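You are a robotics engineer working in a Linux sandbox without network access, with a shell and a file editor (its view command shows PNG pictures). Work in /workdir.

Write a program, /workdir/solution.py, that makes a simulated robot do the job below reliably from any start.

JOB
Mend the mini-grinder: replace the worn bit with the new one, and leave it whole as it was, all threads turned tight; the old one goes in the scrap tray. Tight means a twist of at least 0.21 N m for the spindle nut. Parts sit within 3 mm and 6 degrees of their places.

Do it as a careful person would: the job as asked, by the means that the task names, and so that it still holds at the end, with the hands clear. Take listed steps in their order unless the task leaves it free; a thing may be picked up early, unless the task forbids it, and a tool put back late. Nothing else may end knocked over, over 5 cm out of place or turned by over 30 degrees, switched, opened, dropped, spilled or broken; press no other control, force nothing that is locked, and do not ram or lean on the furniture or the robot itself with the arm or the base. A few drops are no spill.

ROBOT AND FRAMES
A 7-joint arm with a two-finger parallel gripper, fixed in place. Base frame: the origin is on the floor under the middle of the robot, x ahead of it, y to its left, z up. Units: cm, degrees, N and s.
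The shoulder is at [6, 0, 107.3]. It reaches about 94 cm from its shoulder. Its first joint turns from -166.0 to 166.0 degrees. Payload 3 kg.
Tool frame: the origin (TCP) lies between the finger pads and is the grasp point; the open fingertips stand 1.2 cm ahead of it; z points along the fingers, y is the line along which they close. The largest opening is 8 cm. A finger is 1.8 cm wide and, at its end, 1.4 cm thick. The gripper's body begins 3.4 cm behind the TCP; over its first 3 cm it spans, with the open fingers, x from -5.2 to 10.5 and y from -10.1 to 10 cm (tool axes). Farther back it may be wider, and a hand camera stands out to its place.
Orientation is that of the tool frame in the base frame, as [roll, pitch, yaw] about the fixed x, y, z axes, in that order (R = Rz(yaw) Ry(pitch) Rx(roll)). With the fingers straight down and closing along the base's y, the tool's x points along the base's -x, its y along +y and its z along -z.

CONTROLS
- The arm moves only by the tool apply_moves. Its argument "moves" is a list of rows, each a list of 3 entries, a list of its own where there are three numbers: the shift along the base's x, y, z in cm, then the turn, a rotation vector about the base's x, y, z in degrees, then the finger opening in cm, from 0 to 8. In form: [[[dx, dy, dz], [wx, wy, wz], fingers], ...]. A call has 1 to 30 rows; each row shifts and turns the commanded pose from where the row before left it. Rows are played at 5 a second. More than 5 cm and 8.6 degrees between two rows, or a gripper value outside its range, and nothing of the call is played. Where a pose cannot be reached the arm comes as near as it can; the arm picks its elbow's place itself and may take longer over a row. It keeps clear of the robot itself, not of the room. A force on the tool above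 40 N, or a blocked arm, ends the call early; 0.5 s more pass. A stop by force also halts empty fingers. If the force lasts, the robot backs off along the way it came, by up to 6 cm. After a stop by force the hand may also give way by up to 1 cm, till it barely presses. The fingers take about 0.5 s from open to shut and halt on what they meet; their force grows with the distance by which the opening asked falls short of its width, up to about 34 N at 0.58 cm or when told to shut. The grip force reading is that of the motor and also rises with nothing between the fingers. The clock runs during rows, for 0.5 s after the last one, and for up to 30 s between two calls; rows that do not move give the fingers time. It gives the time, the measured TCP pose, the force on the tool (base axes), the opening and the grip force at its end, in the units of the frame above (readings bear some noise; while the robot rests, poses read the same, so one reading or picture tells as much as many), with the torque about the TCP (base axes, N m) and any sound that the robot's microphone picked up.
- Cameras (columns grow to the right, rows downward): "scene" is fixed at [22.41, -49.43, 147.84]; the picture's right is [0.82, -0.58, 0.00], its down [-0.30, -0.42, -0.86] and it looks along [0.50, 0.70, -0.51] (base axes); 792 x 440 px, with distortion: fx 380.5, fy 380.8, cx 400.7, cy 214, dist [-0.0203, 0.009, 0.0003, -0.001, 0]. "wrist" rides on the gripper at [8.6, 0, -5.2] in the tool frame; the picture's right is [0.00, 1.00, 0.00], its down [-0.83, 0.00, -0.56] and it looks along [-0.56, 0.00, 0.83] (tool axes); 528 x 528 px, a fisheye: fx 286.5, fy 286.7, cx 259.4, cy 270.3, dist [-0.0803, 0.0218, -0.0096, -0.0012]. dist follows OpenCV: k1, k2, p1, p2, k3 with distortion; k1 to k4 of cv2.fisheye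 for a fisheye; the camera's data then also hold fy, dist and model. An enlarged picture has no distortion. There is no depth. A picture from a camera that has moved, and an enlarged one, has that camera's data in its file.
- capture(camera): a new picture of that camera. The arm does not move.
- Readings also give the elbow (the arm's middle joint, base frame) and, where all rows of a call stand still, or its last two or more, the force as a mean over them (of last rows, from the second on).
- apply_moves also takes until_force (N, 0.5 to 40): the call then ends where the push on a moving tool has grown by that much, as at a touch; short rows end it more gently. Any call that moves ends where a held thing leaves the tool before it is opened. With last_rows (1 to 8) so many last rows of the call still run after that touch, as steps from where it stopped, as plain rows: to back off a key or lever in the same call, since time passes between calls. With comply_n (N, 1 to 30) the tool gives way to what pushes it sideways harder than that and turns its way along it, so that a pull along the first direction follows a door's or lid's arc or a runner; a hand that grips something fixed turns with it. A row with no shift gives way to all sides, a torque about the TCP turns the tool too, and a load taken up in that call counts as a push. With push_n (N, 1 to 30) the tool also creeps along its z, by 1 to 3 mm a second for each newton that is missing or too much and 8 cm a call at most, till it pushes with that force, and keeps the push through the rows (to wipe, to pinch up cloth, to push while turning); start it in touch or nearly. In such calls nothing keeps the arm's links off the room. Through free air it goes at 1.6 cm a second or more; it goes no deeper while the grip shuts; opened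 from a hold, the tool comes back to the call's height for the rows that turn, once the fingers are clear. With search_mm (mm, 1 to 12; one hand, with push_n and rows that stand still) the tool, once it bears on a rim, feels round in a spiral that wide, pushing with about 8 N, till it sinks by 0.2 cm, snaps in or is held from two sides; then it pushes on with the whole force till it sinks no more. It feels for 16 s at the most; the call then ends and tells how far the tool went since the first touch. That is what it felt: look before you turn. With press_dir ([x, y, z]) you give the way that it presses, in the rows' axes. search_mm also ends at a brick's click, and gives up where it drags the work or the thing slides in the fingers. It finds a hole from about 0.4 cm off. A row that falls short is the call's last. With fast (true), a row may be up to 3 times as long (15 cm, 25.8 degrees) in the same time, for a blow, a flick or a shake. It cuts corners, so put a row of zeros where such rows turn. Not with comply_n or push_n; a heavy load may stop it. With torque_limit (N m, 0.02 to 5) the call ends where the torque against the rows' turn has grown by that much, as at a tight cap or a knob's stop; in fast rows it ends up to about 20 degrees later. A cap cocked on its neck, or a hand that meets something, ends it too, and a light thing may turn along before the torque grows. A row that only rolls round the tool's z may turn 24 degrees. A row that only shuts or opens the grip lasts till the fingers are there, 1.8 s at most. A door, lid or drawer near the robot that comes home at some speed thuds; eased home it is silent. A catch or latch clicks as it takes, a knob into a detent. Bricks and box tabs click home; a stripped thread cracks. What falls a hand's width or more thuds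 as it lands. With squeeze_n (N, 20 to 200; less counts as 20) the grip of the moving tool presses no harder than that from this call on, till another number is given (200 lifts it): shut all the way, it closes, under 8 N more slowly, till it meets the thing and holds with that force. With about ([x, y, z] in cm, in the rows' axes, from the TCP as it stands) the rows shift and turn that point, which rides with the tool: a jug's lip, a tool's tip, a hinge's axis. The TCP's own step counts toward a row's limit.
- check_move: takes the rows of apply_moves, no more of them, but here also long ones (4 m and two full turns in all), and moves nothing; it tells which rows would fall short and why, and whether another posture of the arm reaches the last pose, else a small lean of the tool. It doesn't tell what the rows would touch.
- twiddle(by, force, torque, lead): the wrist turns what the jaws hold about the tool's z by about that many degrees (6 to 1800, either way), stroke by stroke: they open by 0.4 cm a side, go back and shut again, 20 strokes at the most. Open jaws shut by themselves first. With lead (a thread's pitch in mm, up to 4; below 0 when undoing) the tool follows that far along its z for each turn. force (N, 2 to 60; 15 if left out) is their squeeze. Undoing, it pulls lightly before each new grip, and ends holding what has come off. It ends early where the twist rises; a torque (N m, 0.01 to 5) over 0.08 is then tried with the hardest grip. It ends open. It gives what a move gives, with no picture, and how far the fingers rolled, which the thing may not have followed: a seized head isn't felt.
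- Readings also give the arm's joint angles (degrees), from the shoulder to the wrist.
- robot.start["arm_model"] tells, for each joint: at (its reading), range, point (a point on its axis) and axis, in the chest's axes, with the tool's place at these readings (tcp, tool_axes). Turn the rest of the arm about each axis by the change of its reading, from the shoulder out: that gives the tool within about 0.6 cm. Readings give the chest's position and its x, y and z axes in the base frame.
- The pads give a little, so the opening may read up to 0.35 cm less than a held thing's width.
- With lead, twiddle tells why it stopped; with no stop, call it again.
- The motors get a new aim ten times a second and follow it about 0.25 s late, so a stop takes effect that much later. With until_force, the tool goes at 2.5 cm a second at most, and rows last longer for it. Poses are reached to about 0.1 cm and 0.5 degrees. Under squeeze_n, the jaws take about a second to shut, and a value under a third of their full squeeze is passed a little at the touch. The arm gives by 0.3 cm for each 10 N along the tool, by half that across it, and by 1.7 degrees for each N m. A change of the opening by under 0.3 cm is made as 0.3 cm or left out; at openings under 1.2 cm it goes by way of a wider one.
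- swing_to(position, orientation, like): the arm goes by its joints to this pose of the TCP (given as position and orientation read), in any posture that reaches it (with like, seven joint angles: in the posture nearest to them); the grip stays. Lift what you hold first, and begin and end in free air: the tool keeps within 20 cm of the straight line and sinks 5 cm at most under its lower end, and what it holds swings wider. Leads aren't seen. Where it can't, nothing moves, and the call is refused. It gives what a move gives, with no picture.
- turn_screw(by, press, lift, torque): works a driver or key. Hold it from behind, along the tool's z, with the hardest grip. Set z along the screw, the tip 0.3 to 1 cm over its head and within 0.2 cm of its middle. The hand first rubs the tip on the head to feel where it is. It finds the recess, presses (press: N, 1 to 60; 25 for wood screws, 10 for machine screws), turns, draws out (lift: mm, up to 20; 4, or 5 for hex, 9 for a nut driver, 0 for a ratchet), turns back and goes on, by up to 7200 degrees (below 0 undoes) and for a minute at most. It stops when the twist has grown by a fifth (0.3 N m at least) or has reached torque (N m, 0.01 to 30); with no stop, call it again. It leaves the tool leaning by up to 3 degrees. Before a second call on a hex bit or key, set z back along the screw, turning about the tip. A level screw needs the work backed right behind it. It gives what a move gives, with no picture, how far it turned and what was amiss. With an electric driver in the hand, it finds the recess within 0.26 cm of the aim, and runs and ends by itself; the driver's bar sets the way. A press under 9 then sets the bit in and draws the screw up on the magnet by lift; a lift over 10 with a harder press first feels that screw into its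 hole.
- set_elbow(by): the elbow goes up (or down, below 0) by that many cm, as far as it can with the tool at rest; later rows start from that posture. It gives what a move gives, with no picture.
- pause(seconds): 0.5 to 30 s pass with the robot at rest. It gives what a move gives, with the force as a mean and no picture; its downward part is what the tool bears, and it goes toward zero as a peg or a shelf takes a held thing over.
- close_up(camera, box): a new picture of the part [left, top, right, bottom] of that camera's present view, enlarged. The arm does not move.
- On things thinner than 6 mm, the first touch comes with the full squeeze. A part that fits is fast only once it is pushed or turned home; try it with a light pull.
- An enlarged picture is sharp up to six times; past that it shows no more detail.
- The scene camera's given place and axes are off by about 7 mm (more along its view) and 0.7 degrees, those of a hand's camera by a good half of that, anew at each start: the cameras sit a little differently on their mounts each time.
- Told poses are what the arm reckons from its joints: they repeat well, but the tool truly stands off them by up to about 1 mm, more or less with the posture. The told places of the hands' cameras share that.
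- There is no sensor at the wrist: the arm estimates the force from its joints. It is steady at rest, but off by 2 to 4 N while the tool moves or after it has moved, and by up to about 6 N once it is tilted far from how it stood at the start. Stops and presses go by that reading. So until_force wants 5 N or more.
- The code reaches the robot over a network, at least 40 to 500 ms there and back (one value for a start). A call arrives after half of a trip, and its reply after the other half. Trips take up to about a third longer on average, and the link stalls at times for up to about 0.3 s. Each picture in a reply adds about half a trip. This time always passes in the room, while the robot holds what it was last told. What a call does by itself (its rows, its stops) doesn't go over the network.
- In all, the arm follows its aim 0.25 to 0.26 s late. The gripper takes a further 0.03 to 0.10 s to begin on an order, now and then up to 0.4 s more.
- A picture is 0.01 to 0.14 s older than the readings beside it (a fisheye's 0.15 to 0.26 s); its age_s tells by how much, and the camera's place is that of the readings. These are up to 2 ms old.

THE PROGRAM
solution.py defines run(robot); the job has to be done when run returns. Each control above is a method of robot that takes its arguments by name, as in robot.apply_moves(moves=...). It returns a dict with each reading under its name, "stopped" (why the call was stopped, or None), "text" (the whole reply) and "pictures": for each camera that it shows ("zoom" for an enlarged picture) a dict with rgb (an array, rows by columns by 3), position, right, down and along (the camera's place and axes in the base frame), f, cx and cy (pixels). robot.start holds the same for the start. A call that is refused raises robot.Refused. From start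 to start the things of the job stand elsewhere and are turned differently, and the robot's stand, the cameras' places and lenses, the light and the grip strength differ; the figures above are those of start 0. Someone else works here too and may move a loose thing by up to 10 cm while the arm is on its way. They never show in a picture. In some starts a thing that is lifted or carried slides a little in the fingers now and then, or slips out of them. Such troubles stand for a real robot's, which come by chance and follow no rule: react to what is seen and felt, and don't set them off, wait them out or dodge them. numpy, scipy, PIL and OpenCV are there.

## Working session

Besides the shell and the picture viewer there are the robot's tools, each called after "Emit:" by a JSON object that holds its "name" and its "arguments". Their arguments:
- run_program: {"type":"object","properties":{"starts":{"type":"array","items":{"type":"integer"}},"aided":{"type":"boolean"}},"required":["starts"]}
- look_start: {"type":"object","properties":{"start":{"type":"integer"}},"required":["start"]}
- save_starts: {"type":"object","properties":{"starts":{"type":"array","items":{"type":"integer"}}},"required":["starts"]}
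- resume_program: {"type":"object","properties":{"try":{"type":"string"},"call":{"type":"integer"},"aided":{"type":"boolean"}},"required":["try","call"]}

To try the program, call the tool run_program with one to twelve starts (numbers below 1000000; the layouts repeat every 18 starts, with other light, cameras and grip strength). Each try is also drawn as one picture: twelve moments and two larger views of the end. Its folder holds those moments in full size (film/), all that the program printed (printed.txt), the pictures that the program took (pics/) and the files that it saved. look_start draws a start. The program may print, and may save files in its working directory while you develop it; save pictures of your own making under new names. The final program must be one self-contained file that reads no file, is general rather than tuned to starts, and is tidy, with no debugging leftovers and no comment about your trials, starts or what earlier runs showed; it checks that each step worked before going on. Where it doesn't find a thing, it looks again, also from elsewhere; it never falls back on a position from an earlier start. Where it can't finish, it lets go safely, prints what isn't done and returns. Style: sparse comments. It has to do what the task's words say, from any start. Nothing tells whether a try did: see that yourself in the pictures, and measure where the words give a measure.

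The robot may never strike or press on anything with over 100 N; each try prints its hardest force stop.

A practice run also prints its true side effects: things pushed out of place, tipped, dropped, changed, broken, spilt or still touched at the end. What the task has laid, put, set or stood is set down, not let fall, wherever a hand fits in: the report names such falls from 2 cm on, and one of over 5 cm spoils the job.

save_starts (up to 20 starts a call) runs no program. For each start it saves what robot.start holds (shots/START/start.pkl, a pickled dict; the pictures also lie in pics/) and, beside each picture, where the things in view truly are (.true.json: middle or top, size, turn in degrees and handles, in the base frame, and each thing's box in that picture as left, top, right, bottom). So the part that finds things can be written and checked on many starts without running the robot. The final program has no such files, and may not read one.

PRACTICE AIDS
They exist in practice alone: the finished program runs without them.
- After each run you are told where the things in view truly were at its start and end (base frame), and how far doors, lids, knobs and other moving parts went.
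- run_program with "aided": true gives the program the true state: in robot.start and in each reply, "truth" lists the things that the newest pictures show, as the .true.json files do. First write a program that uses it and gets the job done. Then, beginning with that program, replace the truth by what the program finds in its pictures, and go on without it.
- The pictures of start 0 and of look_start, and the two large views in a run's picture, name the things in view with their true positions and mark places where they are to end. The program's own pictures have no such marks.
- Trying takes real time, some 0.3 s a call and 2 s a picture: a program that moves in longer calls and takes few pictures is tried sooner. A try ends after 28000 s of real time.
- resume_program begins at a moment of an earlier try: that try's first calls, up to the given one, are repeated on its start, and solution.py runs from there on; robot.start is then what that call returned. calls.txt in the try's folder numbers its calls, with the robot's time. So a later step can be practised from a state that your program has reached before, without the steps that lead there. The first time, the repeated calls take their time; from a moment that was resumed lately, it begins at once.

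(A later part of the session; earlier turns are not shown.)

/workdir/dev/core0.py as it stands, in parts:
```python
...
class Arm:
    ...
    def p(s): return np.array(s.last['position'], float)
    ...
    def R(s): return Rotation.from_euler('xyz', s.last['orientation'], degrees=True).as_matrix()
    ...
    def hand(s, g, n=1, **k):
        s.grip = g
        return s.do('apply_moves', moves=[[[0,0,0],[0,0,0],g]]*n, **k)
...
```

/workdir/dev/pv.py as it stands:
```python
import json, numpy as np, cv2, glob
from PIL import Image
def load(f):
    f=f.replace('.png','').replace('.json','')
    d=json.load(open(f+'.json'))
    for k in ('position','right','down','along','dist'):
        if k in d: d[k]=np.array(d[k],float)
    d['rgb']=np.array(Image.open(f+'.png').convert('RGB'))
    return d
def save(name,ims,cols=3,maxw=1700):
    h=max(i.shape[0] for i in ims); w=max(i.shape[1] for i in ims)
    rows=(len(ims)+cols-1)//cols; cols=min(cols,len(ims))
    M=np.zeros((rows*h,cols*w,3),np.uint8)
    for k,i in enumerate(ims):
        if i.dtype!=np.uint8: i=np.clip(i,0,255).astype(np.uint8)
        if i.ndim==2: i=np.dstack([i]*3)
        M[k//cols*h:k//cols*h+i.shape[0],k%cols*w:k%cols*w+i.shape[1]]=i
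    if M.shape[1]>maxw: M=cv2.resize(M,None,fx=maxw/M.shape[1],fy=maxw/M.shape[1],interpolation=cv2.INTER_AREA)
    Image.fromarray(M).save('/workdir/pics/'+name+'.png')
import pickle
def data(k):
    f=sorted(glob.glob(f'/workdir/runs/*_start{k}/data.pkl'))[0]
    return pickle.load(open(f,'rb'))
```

View /workdir/pics/m.png

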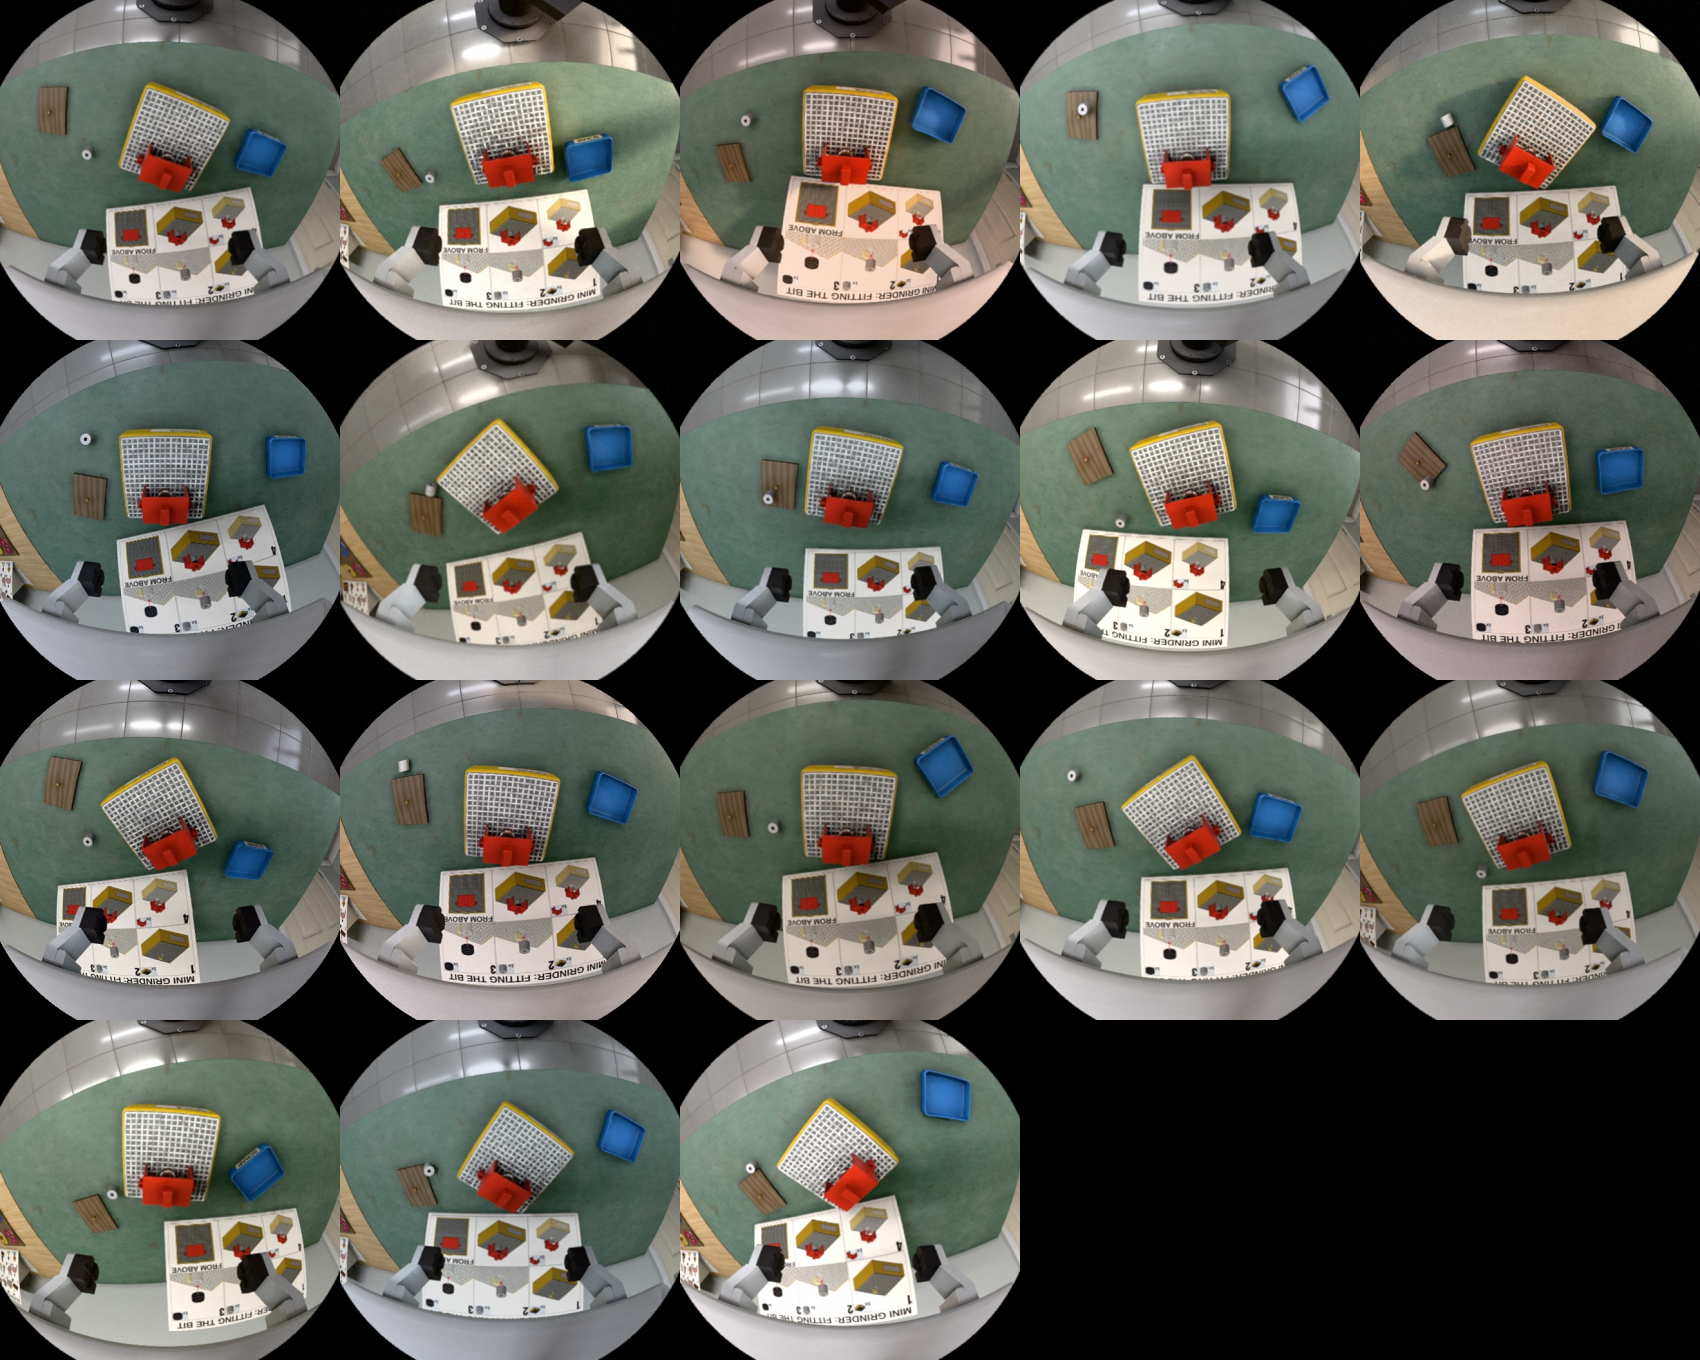

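View /workdir/pics/m2.png

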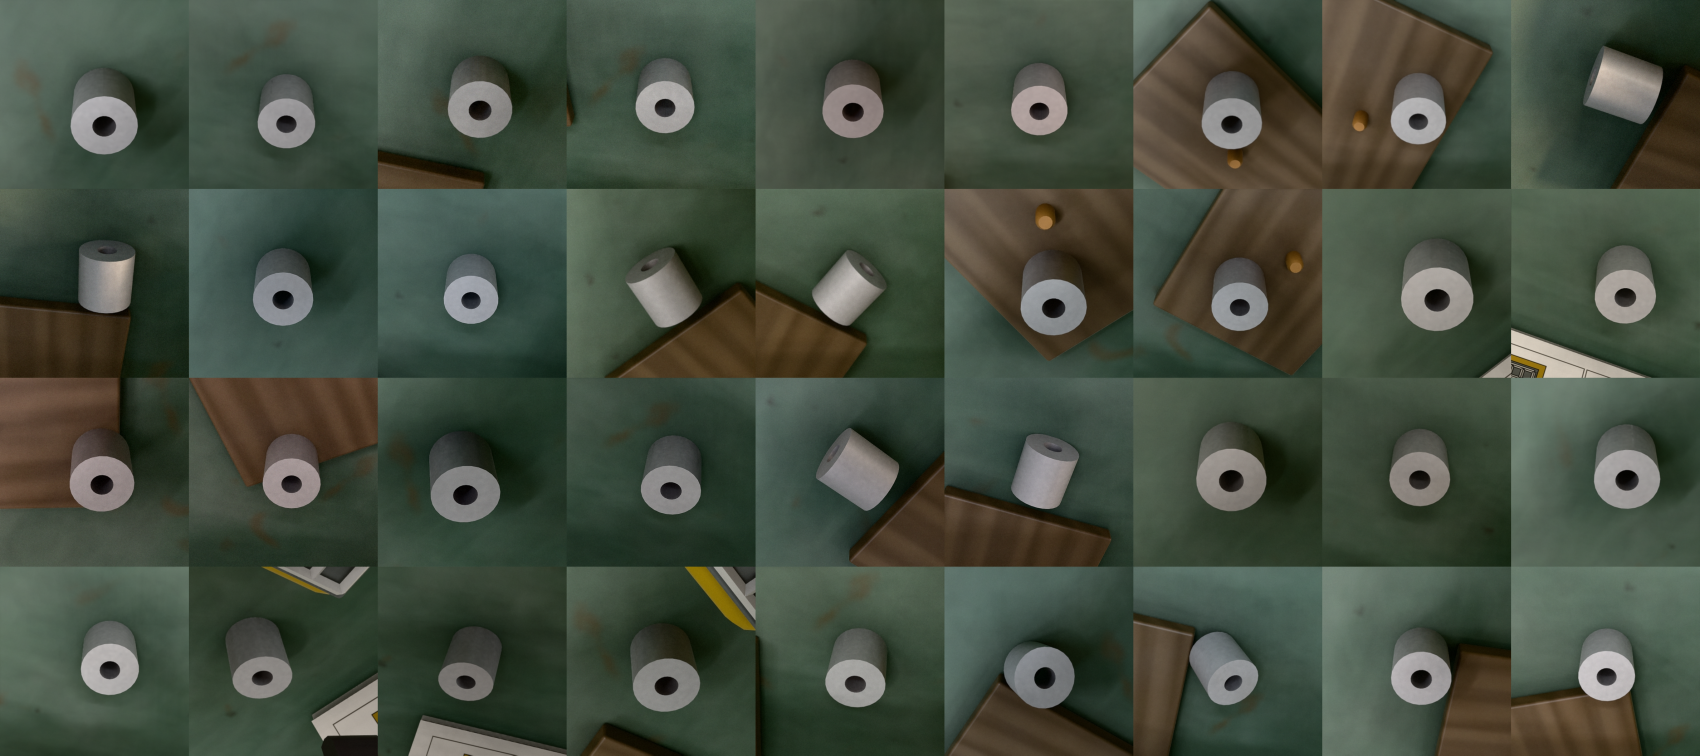

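```bash
cd /workdir/dev && cat > p1_geom.py <<'EOF'
"""Mends the mini-grinder: hood and nut off, worn bit to the scrap tray, new bit, nut and hood on."""
import cv2
import numpy as np
from scipy import ndimage
from scipy.optimize import least_squares
from scipy.spatial.transform import Rotation

UP = np.array([0.0, 0.0, 1.0])


class Trouble(Exception):
    pass


# ---------------------------------------------------------------- geometry

def rot(vector):
    return Rotation.from_rotvec(vector, degrees=True).as_matrix()


def rot_z(angle):
    return rot([0.0, 0.0, angle])


def rot_vector(matrix):
    return Rotation.from_matrix(matrix).as_rotvec(degrees=True)


def unit(v):
    return v / (np.linalg.norm(v, axis=-1, keepdims=True) + 1e-12)


def flat(v):
    return np.array([v[0], v[1], 0.0])


def at_height(p, z):
    return np.array([p[0], p[1], z])


def bearing(v):
    return np.degrees(np.arctan2(v[1], v[0]))


def toward(angle):
    return rot_z(angle)[:, 0]


def wrap(angle, period=360.0):
    return (angle + period / 2) % period - period / 2


def angle_between(a, b):
    return np.degrees(np.arccos(np.clip(unit(a) @ unit(b), -1, 1)))


def swing(a, b):
    """The least rotation that takes direction a to direction b."""
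    return rot(unit(np.cross(a, b)) * angle_between(a, b))


def lattice(*axes):
    return np.stack(np.meshgrid(*axes, indexing="ij"), -1).reshape(-1, len(axes)).astype(float)


class Pose:
    def __init__(self, p, R=None):
        self.p = np.array(p, float)
        self.R = np.eye(3) if R is None else np.array(R, float)

    def __call__(self, points):
        return np.asarray(points, float) @ self.R.T + self.p

    def __matmul__(self, other):
        return Pose(self(other.p), self.R @ other.R)

    def local(self, points):
        return (np.asarray(points, float) - self.p) @ self.R

    def inverse(self):
        return Pose(-self.p @ self.R, self.R.T)

    def shifted(self, by):
        return Pose(self.p + by, self.R)

    def nudged(self, q):
        return Pose(self.p + q[:3], rot(q[3:6]) @ self.R)

    @property
    def yaw(self):
        return bearing(self.R[:, 0])

    @property
    def axis(self):
        return self.R[:, 2]

    @property
    def tilt(self):
        return angle_between(self.axis, UP)


EOF
cat > p2_view.py <<'EOF'
# ---------------------------------------------------------------- pictures

class View:
    """A picture with its camera; `mount` is how the camera truly sits against its told place."""

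    def __init__(self, picture, mount=None, tool=None, opening=8.0):
        self.rgb = picture["rgb"]
        axes = np.array([picture["right"], picture["down"], picture["along"]], float).T
        self.told = Pose(picture["position"], Rotation.from_matrix(axes).as_matrix())
        self.pose = self.told @ mount if mount else self.told
        self.tool, self.opening = tool, opening
        self.f = np.array([picture["f"], picture.get("fy", picture["f"])], float)
        self.c = np.array([picture["cx"], picture["cy"]], float)
        self.model = picture.get("model")
        self.dist = np.array(picture.get("dist", np.zeros(5)), float)
        self.size = np.array(self.rgb.shape[1::-1])
        self.log = np.log(cv2.GaussianBlur(self.rgb.astype(np.float32), (0, 0), 0.8) + 12)

    def project(self, points, pose=None):
        c = (pose or self.pose).local(points)
        k = self.dist
        if self.model == "fisheye":
            r = np.hypot(c[..., 0], c[..., 1]) + 1e-9
            t = np.minimum(np.arctan2(r, c[..., 2]), 1.25)
            xy = c[..., :2] * (t * np.polyval([*k[::-1], 1], t * t) / r)[..., None]
        else:
            xy = c[..., :2] / np.maximum(c[..., 2:], 1e-3)
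            r2 = np.minimum((xy ** 2).sum(-1, keepdims=True), 2.0)
            xy = xy * (1 + k[0] * r2 + k[1] * r2 * r2)
        return xy * self.f + self.c

    def inside(self, uv, margin=1.0):
        ok = ((uv >= margin) & (uv <= self.size - 1 - margin)).all(-1)
        if self.model == "fisheye":
            ok &= np.linalg.norm((uv - self.c) / self.f, axis=-1) < 0.96
        return ok

    def sees(self, points, margin=1.0):
        """True where a point is in the picture and not behind the hand."""
        points = np.asarray(points, float)
        ok = self.inside(self.project(points), margin)
        if self.tool is not None:
            eye, there = self.tool.local(self.pose.p), self.tool.local(points)
            ray = there - eye
            ok &= ray[..., 2] > -0.27 * ray[..., 0]
            for finger in fingers(self.opening):
                ok &= ~finger.blocks(eye, there)
        return ok

    def scale(self, point):
        """Pixels to the cm at this point."""
        return self.f[0] / np.linalg.norm(np.asarray(point) - self.pose.p)


def sample(image, uv):
    """Bilinear samples; uv may have any shape."""
    count = uv[..., 0].size
    maps = np.zeros((-(-count // 1024) * 1024 or 1024, 2), np.float32)
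    maps[:count] = uv.reshape(-1, 2)
    out = cv2.remap(image, maps.reshape(-1, 1024, 2), None, cv2.INTER_LINEAR, borderMode=cv2.BORDER_REPLICATE)
    return out.reshape(len(maps), -1)[:count].reshape(uv.shape[:-1] + image.shape[2:])


def image_normals(view, points, tangents, outward=None, pose=None):
    uv = view.project(points, pose)
    t = unit(view.project(points + 0.01 * tangents, pose) - uv)
    n = np.stack([-t[..., 1], t[..., 0]], -1)
    if outward is not None:
        side = ((view.project(points + 0.01 * outward, pose) - uv) * n).sum(-1, keepdims=True)
        n = n * np.where(side < 0, -1, 1)
    return uv, n


def slopes(image, uv, normals, reach):
    """The image's slope along each normal, from -reach to reach pixels."""
    steps = np.arange(-reach - 1, reach + 2)
    line = uv[:, None] + steps[:, None] * normals[:, None]
    side = (normals[:, ::-1] * [1, -1])[:, None]
    values = sum(sample(image, line + s * side) for s in (-2, 0, 2)) / 3
    return (values[:, 2:] - values[:, :-2]) / 2


def peaks(strength, pull=0.5):
    """Offset and height of the best peak of each row, nearer ones preferred."""
    reach = strength.shape[1] // 2
    left, mid, right = strength[:, :-2], strength[:, 1:-1], strength[:, 2:]
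    steps = np.arange(1 - reach, reach)
    worth = np.where((mid >= left) & (mid > right), mid, 0) * (1 - pull * np.abs(steps) / reach)
    rows, best = np.arange(len(mid)), worth.argmax(1)
    a, b, c = left[rows, best], mid[rows, best], right[rows, best]
    fine = np.clip(0.5 * (a - c) / np.minimum(a - 2 * b + c, -1e-9), -0.5, 0.5)
    return steps[best] + fine, np.where(worth[rows, best] > 0, b, 0)


class Convex:
    """A convex prism: a polygon (anticlockwise) between two heights."""

    def __init__(self, polygon, low, high):
        polygon = np.array(polygon, float)
        d = unit(np.roll(polygon, -1, 0) - polygon)
        sides = np.c_[d[:, 1], -d[:, 0], np.zeros(len(d))]
        self.polygon, self.low, self.high = polygon, low, high
        self.normals = np.vstack([sides, UP, -UP])
        self.offsets = np.r_[(sides[:, :2] * polygon).sum(1), high, -low]

    def blocks(self, eye, points, reach=1.0, shrink=0.0):
        gap = self.offsets - shrink - self.normals @ eye
        rate = (points - eye) @ self.normals.T
        t = gap / np.where(np.abs(rate) < 1e-9, 1e-9, rate)
        enter = np.where(rate <= -1e-9, t, 0).max(-1)
        return enter < np.where(rate > -1e-9, t, reach).min(-1).clip(max=reach)


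def block(x0, x1, y0, y1, z0, z1):
    return Convex([(x0, y0), (x1, y0), (x1, y1), (x0, y1)], z0, z1)


def fingers(opening):
    """Both fingers in the tool frame, a little too large."""
    w = opening / 2 - 0.08
    spans = ((w, w + 1.65, -1.3, 1.3), (w + 0.5, w + 3.0, -3.6, -0.6))
    return [block(-1.15, 1.05, *sorted((s * a, s * b)), z0, z1) for a, b, z0, z1 in spans for s in (1, -1)]


EOF
cat > p3_grid.py <<'EOF'
# ---------------------------------------------------------------- the grinder's grid

PITCH = np.array([0.93, 0.93])
CELLS = np.array([16, 17])
GRID_MIDDLE = np.array([0.0, -2.3])
CELL_HALF = 0.35


def grid_cells(extra=0):
    index = lattice(*(np.arange(-extra, n + extra) for n in CELLS))
    return np.c_[(index - (CELLS - 1) / 2) * PITCH + GRID_MIDDLE, np.zeros(len(index))], index.astype(int)


def rib_edges(view, camera, reach):
    """Measures the ribs' top edges that face away from the camera (given in the grinder's frame)."""
    cells, _ = grid_cells()
    out = np.repeat([[1.0, 0, 0], [-1, 0, 0], [0, 1, 0], [0, -1, 0]], len(cells), 0)
    points = np.tile(cells, (4, 1)) + CELL_HALF * out
    along = np.cross(UP, out)
    slant = (camera.p - points) / camera.p[2]
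    points = points - along * np.clip((slant * along).sum(1, keepdims=True) * 0.12, -0.15, 0.15)
    uv, normals = image_normals(view, points, along, out, camera)
    keep = ((slant * out).sum(1) > 0) & (np.abs(slant[:, :2]).max(1) < 1.7) & view.inside(uv, reach + 3)
    points, uv, normals = points[keep], uv[keep], normals[keep]
    offset, height = peaks(slopes(view.log.mean(2), uv, normals, reach))
    colour = sample(view.log, uv + normals * (offset[:, None] + 2))
    good = (height > 0.04) & (np.ptp(colour, axis=1) < 0.5)
    return points[good], (uv + normals * offset[:, None])[good], normals[good]


def fit_grid(view, grinder, spans=(0.3, 0.2, 0.12)):
    """The camera's pose in the grinder's frame, and how many rib edges agree with it."""
    camera, agree = grinder.inverse() @ view.pose, 0
    scale = view.scale(grinder.p)
    for span in spans:
        points, uv, normals = rib_edges(view, camera, max(2, round(span * scale)))
        if len(points) < 40:
            return camera, 0

        def misses(q):
            return ((view.project(points, camera @ Pose(q[:3], rot(q[3:]))) - uv) * normals).sum(1)

        fit = least_squares(misses, np.zeros(6), loss="cauchy", f_scale=0.3 + span * scale / 10, max_nfev=25)
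        camera, agree = camera @ Pose(fit.x[:3], rot(fit.x[3:])), int((np.abs(fit.fun) < 0.8).sum())
    return camera, agree


EOF
cat > lib.py <<'EOF'
import glob
for _f in sorted(glob.glob('/workdir/dev/p[0-9]_*.py')):
    exec(compile(open(_f).read(),_f,'exec'))
from pv import load,save,data
def tool_of(r): return Pose(r['position'],Rotation.from_euler('xyz',r['orientation'],degrees=True).as_matrix())
def vw(e,mount=None): return View(e['pic'],mount,tool_of(e['read']),e['read']['width'])
def tru(d,name):
    for T in [e['truth'] for e in d['log']]+[d['start'].get('truth')]:
        for t in T or []:
            if t['name']==name: return t
def true_grinder(d):
    g=tru(d,'mini-grinder'); R=rot_z(g['yaw'])
    return Pose(at_height(np.array(g['centre'])+R@[0,2.42,0],80.6),R)
def dots(im,uv,col=(0,255,0),r=1,s=1):
    for u in np.asarray(uv).reshape(-1,2):
        if np.abs(u).max()<5000: cv2.circle(im,(int((u[0]+.5)*s*16-8),int((u[1]+.5)*s*16-8)),int(r*16),col,-1,cv2.LINE_AA,4)
np.set_printoptions(precision=3,suppress=True,linewidth=170)
EOF
cat > t2.py <<'EOF'
from lib import *
import lib,itertools
ims=[]
for k in (18,21):
    d=data(k); G=true_grinder(d)
    for e in d['log'][3:8]:
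        v=vw(e); best=None
        for dx,dy in itertools.product((-.45,0,.45),repeat=2):
            c,n=fit_grid(v,G.shifted([dx,dy,0]))
            if best is None or n>best[1]: best=(c,n)
        c,n=best
        P,uv,nr=rib_edges(v,c,3); r=((v.project(P,c)-uv)*nr).sum(1)
        Gv=v.pose@c.inverse()
        print(k,n,len(P),np.median(abs(r)),Gv.p-G.p,rot_vector(Gv.R@G.R.T))
        im=v.rgb.copy(); dots(im,v.project(P,c),(255,0,0)); ims.append(im)
save('m',ims[:6],3)
EOF
python3 t2.py
```

```text
18 352 406 0.35152009129235307 [ 0.376  0.271 -0.065] [ 0.742 -0.625  0.271]
18 366 413 0.26467686891337205 [ 0.416  0.193 -0.084] [ 0.533 -0.615  0.073]
18 295 368 0.2809520214763479 [ 0.325 -0.529 -0.061] [ 1.448  0.501 -0.05 ]
18 311 377 0.19843569397739716 [-0.192  0.461 -0.039] [-0.841 -0.299  0.048]
18 282 367 0.388374924656949 [ 0.428  0.174 -0.298] [ 0.809 -0.606  0.159]
21 338 420 0.3956707864962088 [0.257 0.274 0.04 ] [ 0.517 -0.304 -0.382]
21 363 410 0.29113365709543687 [-0.422 -0.352  0.03 ] [ 0.607 -0.324 -0.353]
21 304 369 0.2891847193213365 [ 0.385 -0.505  0.079] [ 1.172  0.962 -0.599]
21 299 361 0.18924881517681896 [-0.446  0.332  0.093] [-0.974 -0.391 -0.282]
21 268 368 0.3838669061634604 [ 0.25   0.267 -0.189] [-0.037 -0.527 -0.421]
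```

```bash
cd /workdir/dev && cat >> p3_grid.py <<'EOF'
def plan_view(view, middle, half, step):
    """Where the points of a level square lie in the picture; rows run along y, columns along x."""
    ticks = np.arange(-half, half + step / 2, step)
    points = np.asarray(middle) + np.stack([*np.meshgrid(ticks, ticks), np.zeros((len(ticks),) * 2)], -1)
    return points, view.project(points)


def grid_template(yaw, step):
    ticks = np.arange(-12, 12 + step / 2, step)
    local = np.stack(np.meshgrid(ticks, ticks), -1) @ rot_z(yaw)[:2, :2] / PITCH + CELLS / 2
    within = ((local > 0) & (local < CELLS)).all(-1)
    rim = ((local > -1.2) & (local < CELLS + 1.2)).all(-1) & ~within
    return (np.cos(2 * np.pi * local).sum(-1) * (within - 0.35 * rim)).astype(np.float32)


def match_grid(view, middle, half=26.0, step=0.2):
    """Matches the grid's pattern on the level of `middle`; the yaw is known but for half a turn."""
    points, uv = plan_view(view, middle, half, step)
    grey = sample(view.log.mean(2), uv)
    grey -= cv2.GaussianBlur(grey, (0, 0), 0.5 / step)
    grey *= view.inside(uv) / np.sqrt(cv2.GaussianBlur(grey * grey, (0, 0), 0.7 / step) + 0.003)

    def match(yaw):
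        template = grid_template(yaw, step)
        _, score, _, (col, row) = cv2.minMaxLoc(cv2.matchTemplate(grey.astype(np.float32), template, cv2.TM_CCORR))
        edge = len(template) // 2
        return score / (template ** 2).sum(), yaw, points[row + edge, col + edge]

    rough = max((match(yaw) for yaw in np.arange(0, 90, 2.0)), key=lambda m: m[0])[1]
    score, yaw, centre = max((match(rough + quarter + d) for quarter in (0, 90) for d in (-1.2, -0.6, 0, 0.6, 1.2)),
                             key=lambda m: m[0])
    return score, centre, yaw


def grinder_at(centre, yaw):
    return Pose(centre - rot_z(yaw) @ np.r_[GRID_MIDDLE, 0], rot_z(yaw))


EOF
cat > t3.py <<'EOF'
from lib import *
import time
for k in range(18,36):
    d=data(k); G=true_grinder(d); s=''
    for j in (0,1,3,4):
        v=vw(d['log'][j]); t=time.time()
        sc,c,yaw=match_grid(v,G.p+[2,-3,0])
        yaw=G.yaw+wrap(yaw-G.yaw,180); H=grinder_at(c,yaw)
        s+=f' | {sc:.2f} {G.local(H.p)[:2].round(2)} {yaw-G.yaw:.1f}'
    print(k,s,round(time.time()-t,2))
EOF
python3 t3.py
```

```text
18  | 0.54 [ 1.73 -3.25] -90.0 | 0.55 [ 2.46 -3.57] -90.0 | 0.49 [ 2.77 -2.4 ] -90.0 | 0.53 [ 1.91 -3.33] -90.0 0.13
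19  | 0.51 [-0.31 -0.37] -0.4 | 0.52 [-2.88 -4.17] 89.0 | 0.40 [-0.22 -1.37] -1.0 | 0.36 [-2.08 -6.92] 89.0 0.13
20  | 0.59 [ 2.06 -3.88] -90.0 | 0.60 [ 2.08 -2.88] -90.0 | 0.54 [ 0.13 -1.1 ] 0.0 | 0.53 [ 2.87 -5.77] -90.0 0.13
21  | 0.54 [-2.69 -3.39] 89.4 | 0.48 [-2.73 -2.55] 89.4 | 0.52 [-1.84 -3.35] 89.4 | 0.55 [-1.84 -3.35] 89.4 0.13
22  | 0.52 [ 1.81 -6.39] -90.0 | 0.55 [ 1.63 -4.75] -90.0 | 0.46 [-0.64 -0.84] 0.0 | 0.48 [ 2.22 -3.42] -90.0 0.13
23  | 0.44 [ 2.33 -2.87] -89.6 | 0.46 [ 1.95 -3.09] -89.6 | 0.40 [ 2.34 -3.59] -89.6 | 0.36 [ 2.23 -3.76] -89.6 0.13
24  | 0.54 [ 0.3  -0.35] -0.4 | 0.49 [ 0.3  -0.35] -0.4 | 0.54 [-1.82 -3.84] 89.6 | 0.53 [-1.8  -5.73] 89.6 0.13
25  | 0.49 [ 1.6  -3.67] -89.4 | 0.45 [-0.51 -0.07] 0.6 | 0.41 [ 1.58 -5.39] -89.4 | 0.38 [ 2.58 -5.37] -89.4 0.13
26  | 0.58 [-2.54 -3.9 ] 89.0 | 0.54 [-2.44 -0.31] -1.0 | 0.49 [-2.54 -3.  ] 89.0 | 0.48 [-2.54 -3.  ] 89.0 0.13
27  | 0.58 [-0.03 -0.54] 0.4 | 0.53 [-0.12 -1.39] 0.4 | 0.51 [ 1.86 -4.2 ] -89.6 | 0.54 [ 1.86 -4.2 ] -89.6 0.13
28  | 0.62 [ 2.75 -4.99] -89.4 | 0.54 [-0.07 -0.37] 0.6 | 0.51 [ 1.71 -2.96] -89.4 | 0.53 [ 1.72 -3.98] -89.4 0.13
29  | 0.60 [-1.9  -4.24] 89.4 | 0.58 [-1.9  -4.24] 89.4 | 0.49 [-2.96 -4.05] 89.4 | 0.51 [-2.96 -4.05] 89.4 0.13
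30  | 0.55 [ 1.9 -4.3] -89.8 | 0.53 [-1.66 -3.33] 89.6 | 0.44 [ 1.9 -4.3] -89.8 | 0.44 [ 1.86 -5.3 ] -89.8 0.13
31  | 0.56 [-2.54 -4.05] 89.4 | 0.46 [-1.82 -0.38] -0.6 | 0.53 [-2.31 -4.22] 89.4 | 0.54 [-2.31 -4.22] 89.4 0.13
32  | 0.61 [-1.05 -3.3 ] 89.6 | 0.52 [ 2.43 -6.14] -89.6 | 0.53 [-1.13 -2.87] 89.8 | 0.54 [ 2.47 -2.86] -89.6 0.13
33  | 0.39 [ 0.04 -0.48] 0.4 | 0.37 [ 2.33 -7.78] -89.8 | 0.19 [ 0.03 -8.  ] -0.4 | 0.15 [1.39 1.66] -89.8 0.13
34  | 0.52 [-2.8  -3.35] 89.6 | 0.47 [-2.13 -2.61] 89.6 | 0.45 [-2.6  -3.37] 89.6 | 0.43 [-0.64 -0.65] -0.4 0.13
35  | 0.54 [-0.01 -1.35] -0.4 | 0.51 [-0.17 -0.36] -0.4 | 0.52 [-1.84 -4.16] 89.6 | 0.53 [-1.8  -3.14] 89.6 0.13
```

```bash
cd /workdir/dev && python3 - <<'EOF'
s=open('p3_grid.py').read()
i=s.index('def grid_template')
s=s[:i]+'''def grid_template(yaw, step):
    ticks = np.arange(-7, 7 + step / 2, step)
    local = np.stack(np.meshgrid(ticks, ticks), -1) @ rot_z(yaw)[:2, :2]
    waves = np.cos(2 * np.pi * (local / PITCH + CELLS / 2)).sum(-1)
    return (waves * (np.abs(local) < 5.0).all(-1)).astype(np.float32)


def match_grid(view, middle, half, step=0.2):
    """Finds a patch of the grid's pattern on the level of `middle`, but for whole cells and quarter turns."""
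    points, uv = plan_view(view, middle, half, step)
    grey = sample(view.log.mean(2), uv)
    grey -= cv2.GaussianBlur(grey, (0, 0), 0.5 / step)
    grey *= view.inside(uv) / np.sqrt(cv2.GaussianBlur(grey * grey, (0, 0), 0.7 / step) + 0.003)

    def match(yaw):
        template = grid_template(yaw, step)
        _, score, _, (col, row) = cv2.minMaxLoc(cv2.matchTemplate(grey.astype(np.float32), template, cv2.TM_CCORR))
        edge = len(template) // 2
        return score / (template ** 2).sum(), yaw, points[row + edge, col + edge]

    score, yaw, centre = max((match(yaw) for yaw in np.arange(0, 90, 1.5)), key=lambda m: m[0])
    return score, Pose(centre - rot_z(yaw) @ np.r_[GRID_MIDDLE, 0], rot_z(yaw))


def count_cells(view, camera, extra=7):
    """Where the grid's outline lies on a fitted lattice: a pose in the lattice's frame and its lead over the next."""
    cells, _ = grid_cells(extra)
    cells = cells - (camera.p - cells) * [1, 1, 0] / camera.p[2] * -0.0
    slant = (camera.p - cells) * [1, 1, 0] / camera.p[2]
    floor = sample(view.log, view.project(cells + np.clip(-0.12 * slant, -0.2, 0.2) * -1, camera))
    around = np.array([[1, 0, 0], [-1, 0, 0], [0, 1, 0], [0, -1, 0]]) * PITCH[0] / 2
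    ribs = sample(view.log, view.project(cells[:, None] + around, camera))
    contrast = ribs.mean(2).min(1) - floor.mean(1)
    plain = np.ptp(ribs, axis=2).max(1) < 0.5
    covered = (floor[:, 0] - floor[:, 1:].max(1) > 0.45) | ~view.sees((view.pose @ camera.inverse())(cells))
    vote = np.where(covered, 0, np.where(plain & (contrast > 0.12), 1, -1)).reshape(CELLS + 2 * extra)
    found = []
    for quarter, shape in ((0, CELLS), (90, CELLS[::-1])):
        sums = np.lib.stride_tricks.sliding_window_view(vote.clip(min=-0.5), shape).sum((2, 3))
        for index in np.ndindex(sums.shape):
            centre = (np.array(index) - extra + (shape - CELLS) / 2) * PITCH + GRID_MIDDLE
            found.append((sums[index], quarter, centre))
    found.sort(key=lambda f: -f[0])
    total, quarter, centre = found[0]
    return Pose(np.r_[centre, 0] - rot_z(quarter) @ np.r_[GRID_MIDDLE, 0], rot_z(quarter)), total - found[1][0]


HALF_TURN = Pose(np.r_[2 * GRID_MIDDLE, 0], np.diag([-1.0, -1.0, 1.0]))


def find_grid(view, middle, half=24.0):
    """The grinder's pose from one picture, but for half a turn, or None."""
    score, guess = match_grid(view, middle, half)
    if score < 0.25:
        return None
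    camera, agree = fit_grid(view, guess)
    if agree < 80:
        return None
    outline, lead = count_cells(view, camera)
    view.dbg=(score,agree,lead)
    return view.pose @ camera.inverse() @ outline if lead >= 3 else None


'''
s=s.replace("    cells = cells - (camera.p - cells) * [1, 1, 0] / camera.p[2] * -0.0\n","").replace("cells + np.clip(-0.12 * slant, -0.2, 0.2) * -1","cells + np.clip(0.12 * slant, -0.2, 0.2)")
open('p3_grid.py','w').write(s)
EOF
cat > t3.py <<'EOF'
from lib import *
import time
for k in range(18,36):
    d=data(k); G=true_grinder(d); s=''
    for j in (0,1,3,4):
        v=vw(d['log'][j]); t=time.time(); v.dbg=None
        H=find_grid(v,G.p+[2,-3,0])
        if H is None: s+=f' | None {v.dbg}'; continue
        if abs(wrap(H.yaw-G.yaw))>90: H=H@HALF_TURN
        s+=f' | {v.dbg[0]:.2f} {v.dbg[1]} {v.dbg[2]:.0f} {G.local(H.p).round(1)} {wrap(H.yaw-G.yaw):.1f}'
    print(k,s,round(time.time()-t,2))
EOF
python3 t3.py
```

```text
18  | 0.79 311 5 [-0.1  0.5  0.1] -0.5 | 0.75 298 5 [-0.1  0.5 -0.2] 0.3 | 0.68 283 11 [-0.1  0.4 -0.1] 0.3 | 0.71 275 12 [ 0.   0.4 -0.1] -0.1 0.08
19  | 0.75 346 12 [-0.3 -0.6  0.8] -0.5 | 0.78 373 4 [-0.3 -0.6  0.5] -0.3 | 0.63 270 11 [-0.2 -0.5  0.5] -0.8 | 0.60 250 12 [-0.2 -0.6  0.6] -0.5 0.08
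20  | 0.82 329 3 [ 0.2 -0.2  0.2] -0.3 | 0.84 347 10 [ 0.3 -0.   0.1] 0.2 | 0.72 312 11 [ 0.2 -0.1 -0.1] -0.2 | 0.73 329 12 [ 0.1 -0.1 -0.1] -0.2 0.08
21  | 0.77 327 10 [0.1 0.2 0.3] -0.4 | 0.70 351 4 [0.2 0.3 0. ] -0.0 | 0.71 274 11 [-0.   0.4  0. ] -0.3 | 0.72 346 10 [-0.   0.4  0. ] -0.3 0.08
22  | 0.79 376 6 [-0.2 -0.6 -0.3] -0.7 | 0.79 360 8 [-0.2 -0.9 -0. ] -0.1 | 0.64 289 11 [-0.6 -0.6 -0.5] 0.0 | 0.67 329 10 [-0.4 -0.5 -0.4] -0.4 0.09
23  | 0.69 343 14 [ 0.5  0.1 -0.4] 0.2 | 0.70 347 8 [ 0.5  0.1 -0.6] 0.7 | 0.61 329 11 [ 0.4  0.2 -0.5] 0.2 | 0.56 338 12 [ 0.3  0.2 -0.5] 0.3 0.08
24  | 0.81 338 12 [ 0.3 -0.2  0.3] -0.0 | None (np.float32(0.7217637), 275, np.float64(0.0)) | 0.73 283 10 [ 0.1 -0.1  0.1] -0.3 | 0.72 312 12 [ 0.1 -0.2  0.1] -0.3 0.09
25  | 0.74 332 11 [-0.3  0.2 -0.2] -0.1 | 0.73 333 10 [-0.2  0.4 -0.5] 0.7 | 0.62 253 11 [-0.4  0.3 -0.5] 0.3 | 0.60 294 12 [-0.3  0.4 -0.4] 0.2 0.08
26  | 0.78 367 11 [-0.6 -0.3  0.5] -0.7 | 0.74 303 11 [-0.7 -0.4  0.3] -0.4 | 0.67 281 10 [-0.7 -0.3  0.3] -0.9 | 0.67 296 10 [-0.6 -0.3  0.3] -1.0 0.08
27  | 0.77 310 10 [-0.  -0.6  0.2] 0.7 | 0.77 354 8 [-0.  -0.4  0.1] 1.0 | 0.66 264 11 [ 0.  -0.5 -0. ] 0.5 | 0.68 283 12 [-0.  -0.5 -0. ] 0.4 0.08
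28  | 0.81 351 8 [ 0.1 -0.3  0. ] 0.6 | 0.76 326 10 [-0.1 -0.3  0.3] 0.8 | 0.68 262 11 [-0.1 -0.2  0. ] 0.3 | 0.69 348 12 [-0.2 -0.2 -0.1] 0.4 0.08
29  | 0.81 307 11 [-0.  -0.6  0.4] -0.6 | 0.83 353 8 [ 0.  -0.5  0.2] 0.2 | 0.67 261 11 [-0.2 -0.4  0.1] -0.3 | 0.68 296 12 [-0.1 -0.4  0.1] -0.5 0.08
30  | 0.76 307 11 [ 0.1 -0.8  0.7] -0.3 | 0.77 381 6 [ 0.1 -0.6  0.4] 0.3 | 0.63 262 11 [ 0.  -0.6  0.4] -0.0 | 0.65 267 12 [ 0.  -0.7  0.3] -0.0 0.08
31  | 0.80 324 12 [-0.5 -0.2 -0.1] -0.3 | 0.73 269 4 [-1.1 -0.3  0.4] 0.1 | 0.69 297 10 [-0.5 -0.5 -0.2] -0.3 | 0.69 280 12 [-0.4 -0.4 -0.1] -0.5 0.08
32  | 0.80 324 5 [ 0.9 -0.4  0. ] 0.2 | 0.77 355 8 [ 0.6 -0.5  0.1] 0.6 | 0.70 237 10 [ 0.7 -0.   0. ] 0.1 | 0.71 320 10 [ 0.7 -0.1  0. ] 0.2 0.08
33  | 0.64 331 10 [ 0.1 -0.8  1.3] -0.3 | 0.61 357 6 [ 0.2 -0.7  1.1] 0.4 | 0.42 250 10 [ 0.  -0.7  1. ] -0.2 | 0.30 278 10 [ 0.  -0.7  1.1] -0.2 0.09
34  | 0.77 359 6 [-0.3  0.5 -0.3] -0.6 | 0.74 329 5 [-0.3  0.3 -0.1] -0.3 | 0.64 331 11 [ 0.2  0.5 -0.4] -0.3 | 0.62 355 12 [ 0.2  0.5 -0.4] -0.3 0.1
35  | 0.77 355 11 [ 0.  -0.4  0.3] -0.3 | None (np.float32(0.70047265), 270, np.float64(2.5)) | 0.69 298 10 [ 0.  -0.4  0.1] -0.6 | 0.71 343 12 [ 0.  -0.4  0.1] -0.5 0.08
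```

```bash
cd /workdir/dev && cat > t4.py <<'EOF'
from lib import *
import lib,pickle
def collect():
    out={}
    for k in range(18,36):
        d=data(k); G=true_grinder(d); H=find_grid(vw(d['log'][0]),G.p)
        if abs(wrap(H.yaw-G.yaw))>90: H=H@HALF_TURN
        L=[]
        for j in range(3,8):
            v=vw(d['log'][j]); H=find_grid(v,H.p,14) or find_grid(v,G.p+[0,0,.5],14)
            if H is None: H=G; print('miss',k,j); continue
            if abs(wrap(H.yaw-G.yaw))>90: H=H@HALF_TURN
            c,n=fit_grid(v,H,(0.15,0.1)); L.append((v,c,j))
        out[k]=(G,L)
    return out
C=collect()
res=[]
for k,(G,L) in C.items():
    for v,c,j in L:
        P,uv,nr=rib_edges(v,c,3)
        idx=np.round((P[:,:2]-GRID_MIDDLE)/PITCH+(CELLS-1)/2); cen=(idx-(CELLS-1)/2)*PITCH+GRID_MIDDLE; off=P[:,:2]-cen
        o=np.where(np.abs(np.abs(off)-CELL_HALF)<1e-6,np.sign(off),0)
        def f(q):
            Q=P.copy(); Q[:,1]+=cen[:,1]*q[6]; Q[:,:2]+=o*q[7:9]
            return ((v.project(Q,c@Pose(q[:3],rot(q[3:6])))-uv)*nr).sum(1)
        r=least_squares(f,np.zeros(9),loss='cauchy',f_scale=.3)
        res.append([j,*r.x[6:],np.median(abs(r.fun)),len(P)])
res=np.array(res)
for j in range(3,8): print(j,np.median(res[res[:,0]==j],0)[1:]*[100,1,1,1,1],res[res[:,0]==j].std(0)[1:4]*[100,1,1])
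EOF
python3 t4.py
```

```text
3 [  1.422  -0.048   6.137   0.084 402.5  ] [ 0.114  0.013 10.129]
4 [  1.258  -0.041  -3.858   0.095 405.5  ] [0.068 0.009 6.2  ]
5 [  2.105  -8.901   0.015   0.091 366.   ] [  55.83  2483.885    0.784]
6 [  1.041 -10.886   0.019   0.114 369.5  ] [  18.471 1871.374    0.042]
7 [  2.285  -0.04    0.04    0.079 369.   ] [ 0.513  0.006 10.668]
```

```bash
cd /workdir/dev && python3 - <<'EOF'
s=open('p3_grid.py').read()
s=s.replace("PITCH = np.array([0.93, 0.93])","PITCH = np.array([0.93, 0.942])").replace("CELL_HALF = 0.35","RIB = 0.32")
s=s.replace("points = np.tile(cells, (4, 1)) + CELL_HALF * out","points = np.tile(cells, (4, 1)) + out * np.r_[PITCH - RIB, 0] / 2")
open('p3_grid.py','w').write(s)
s=open('t4.py').read()
s=s[:s.index('res=[]')]+'''
res=[]
for k,(G,L) in C.items():
    for v,c,j in L:
        if j not in (3,4): continue
        P,uv,nr=rib_edges(v,c,3)
        idx=np.round((P[:,:2]-GRID_MIDDLE)/PITCH+(CELLS-1)/2); cen=(idx-(CELLS-1)/2)*PITCH+GRID_MIDDLE; off=P[:,:2]-cen
        o=np.where(np.abs(np.abs(off)-(PITCH-RIB)/2)<1e-6,np.sign(off),0)
        def f(q):
            Q=P.copy(); Q[:,1]+=cen[:,1]*q[6]; Q[:,:2]+=o*q[7]
            return ((v.project(Q,c@Pose(q[:3],rot(q[3:6])))-uv)*nr).sum(1)
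        r=least_squares(f,np.zeros(8),loss='cauchy',f_scale=.3)
        res.append([j,*r.x[6:],np.median(abs(r.fun)),len(P)])
res=np.array(res)
for j in (3,4): print(j,np.median(res[res[:,0]==j],0)[1:]*[100,1,1,1],res[res[:,0]==j].std(0)[1:3]*[100,1])
for k,(G,L) in C.items():
    def f(q):
        X=Pose(q[:3],rot(q[3:6])); H=Pose(G.p+q[6:9],rot_z(G.yaw+q[9])); r=[]
        for v,c,j in L:
            E=v.told@X@Pose(c.p*(1+q[10]),c.R).inverse()
            r+=[*(E.p-H.p)/0.03,*rot_vector(E.R@H.R.T)/0.1]
        return np.array(r)
    r=least_squares(f,np.zeros(11)); e=r.fun.reshape(-1,6)
    print(k,'X',r.x[:6].round(2),'G',r.x[6:10].round(2),'scale%',round(r.x[10]*100,2),'rms mm',(e[:,:3].std(0)*.3).round(2),'deg',(e[:,3:].std(0)*.1).round(2))
'''
open('t4.py','w').write(s)
EOF
python3 t4.py
```

```text
miss 19 7
miss 25 7
miss 35 7
3 [  0.072   0.001   0.075 403.5  ] [0.285 0.003]
4 [ -0.003   0.      0.091 409.   ] [0.04  0.002]
18 X [-0.   -0.38 -0.28  0.37 -0.11 -0.28] G [-0.13 -0.08 -0.21  0.29] scale% -0.78 rms mm [0.3  0.2  0.23] deg [0.19 0.2  0.1 ]
19 X [ -6.23 -22.29  38.61   0.41  27.08 -40.55] G [ -1.53   0.39 -44.14  48.08] scale% -0.49 rms mm [0.28 0.31 0.28] deg [0.07 0.12 0.03]
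20 X [ 0.04 -0.07 -0.12  0.12  0.29  0.7 ] G [-0.26 -0.17 -0.11 -0.64] scale% -0.85 rms mm [0.05 0.06 0.32] deg [0.07 0.17 0.1 ]
21 X [-0.   -0.46 -0.33  0.18 -0.09 -0.24] G [-0.2  -0.2  -0.04 -0.23] scale% -0.82 rms mm [0.09 0.08 0.11] deg [0.11 0.18 0.04]
22 X [-0.63  0.58  0.19  0.22  0.54 -0.53] G [-0.3  -0.04  0.16  0.46] scale% -3.21 rms mm [0.71 0.59 0.3 ] deg [0.11 0.19 0.16]
23 X [ 0.12  0.21 -0.84  0.25  0.29  0.21] G [-0.05 -0.16 -0.07  0.21] scale% 0.4 rms mm [0.45 0.24 0.49] deg [0.21 0.15 0.08]
24 X [0.03 0.22 0.16 0.96 0.27 0.13] G [-0.09 -0.21 -0.12 -0.21] scale% -0.76 rms mm [0.19 0.12 0.18] deg [0.09 0.06 0.07]
25 X [ -5.18  -3.93   7.67  -0.02  18.24 -26.7 ] G [-0.99  0.37 -8.84 32.64] scale% -1.93 rms mm [0.51 0.28 0.05] deg [0.11 0.19 0.1 ]
26 X [-0.46 -0.12  0.34  0.21 -0.21 -0.27] G [-0.24 -0.22 -0.21 -0.73] scale% -0.44 rms mm [0.1  0.05 0.09] deg [0.06 0.14 0.06]
27 X [ -0.06  10.25 -13.72   0.38   0.05   0.11] G [-0.29 -0.38 17.86  0.5 ] scale% -6.74 rms mm [1.04 0.87 4.26] deg [0.37 0.35 0.04]
28 X [  0.03   9.9  -13.81   0.19  -0.69   1.33] G [-0.11 -0.62 17.97 -1.01] scale% -7.76 rms mm [0.86 0.68 4.12] deg [0.12 0.12 0.14]
29 X [-0.23  0.15  0.12  0.1   0.24 -0.41] G [-0.22 -0.16 -0.01  0.12] scale% -0.52 rms mm [0.06 0.04 0.11] deg [0.11 0.11 0.04]
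30 X [ -0.02  10.3  -13.35   0.32  -0.08   0.  ] G [-0.34 -0.38 18.1  -0.13] scale% -7.7 rms mm [0.99 0.54 4.23] deg [0.14 0.19 0.04]
31 X [ -0.33   8.9  -11.91  -0.07  -0.41  -0.11] G [ 0.02 -0.43 15.59 -0.49] scale% -6.71 rms mm [0.6  0.75 3.54] deg [0.2  0.06 0.04]
32 X [  0.6    8.56 -12.15  -0.04   0.31  -0.13] G [-0.28 -0.32 15.67  0.47] scale% -6.34 rms mm [0.66 0.82 3.52] deg [0.2  0.13 0.11]
33 X [-0.03 -0.08  1.15  0.23  0.    0.17] G [-0.19 -0.12 -0.03 -0.26] scale% -0.83 rms mm [0.12 0.08 0.24] deg [0.17 0.12 0.03]
34 X [ 0.37 -0.01 -0.56  0.7  -0.69  0.49] G [-0.18 -0.09  0.04 -1.07] scale% -1.54 rms mm [0.15 0.23 0.31] deg [0.17 0.17 0.16]
35 X [ 1.51  1.22 -1.34  0.1  -6.3   9.45] G [  0.4   -0.38   1.68 -11.79] scale% 0.04 rms mm [0.32 0.16 0.15] deg [0.19 0.11 0.16]
```

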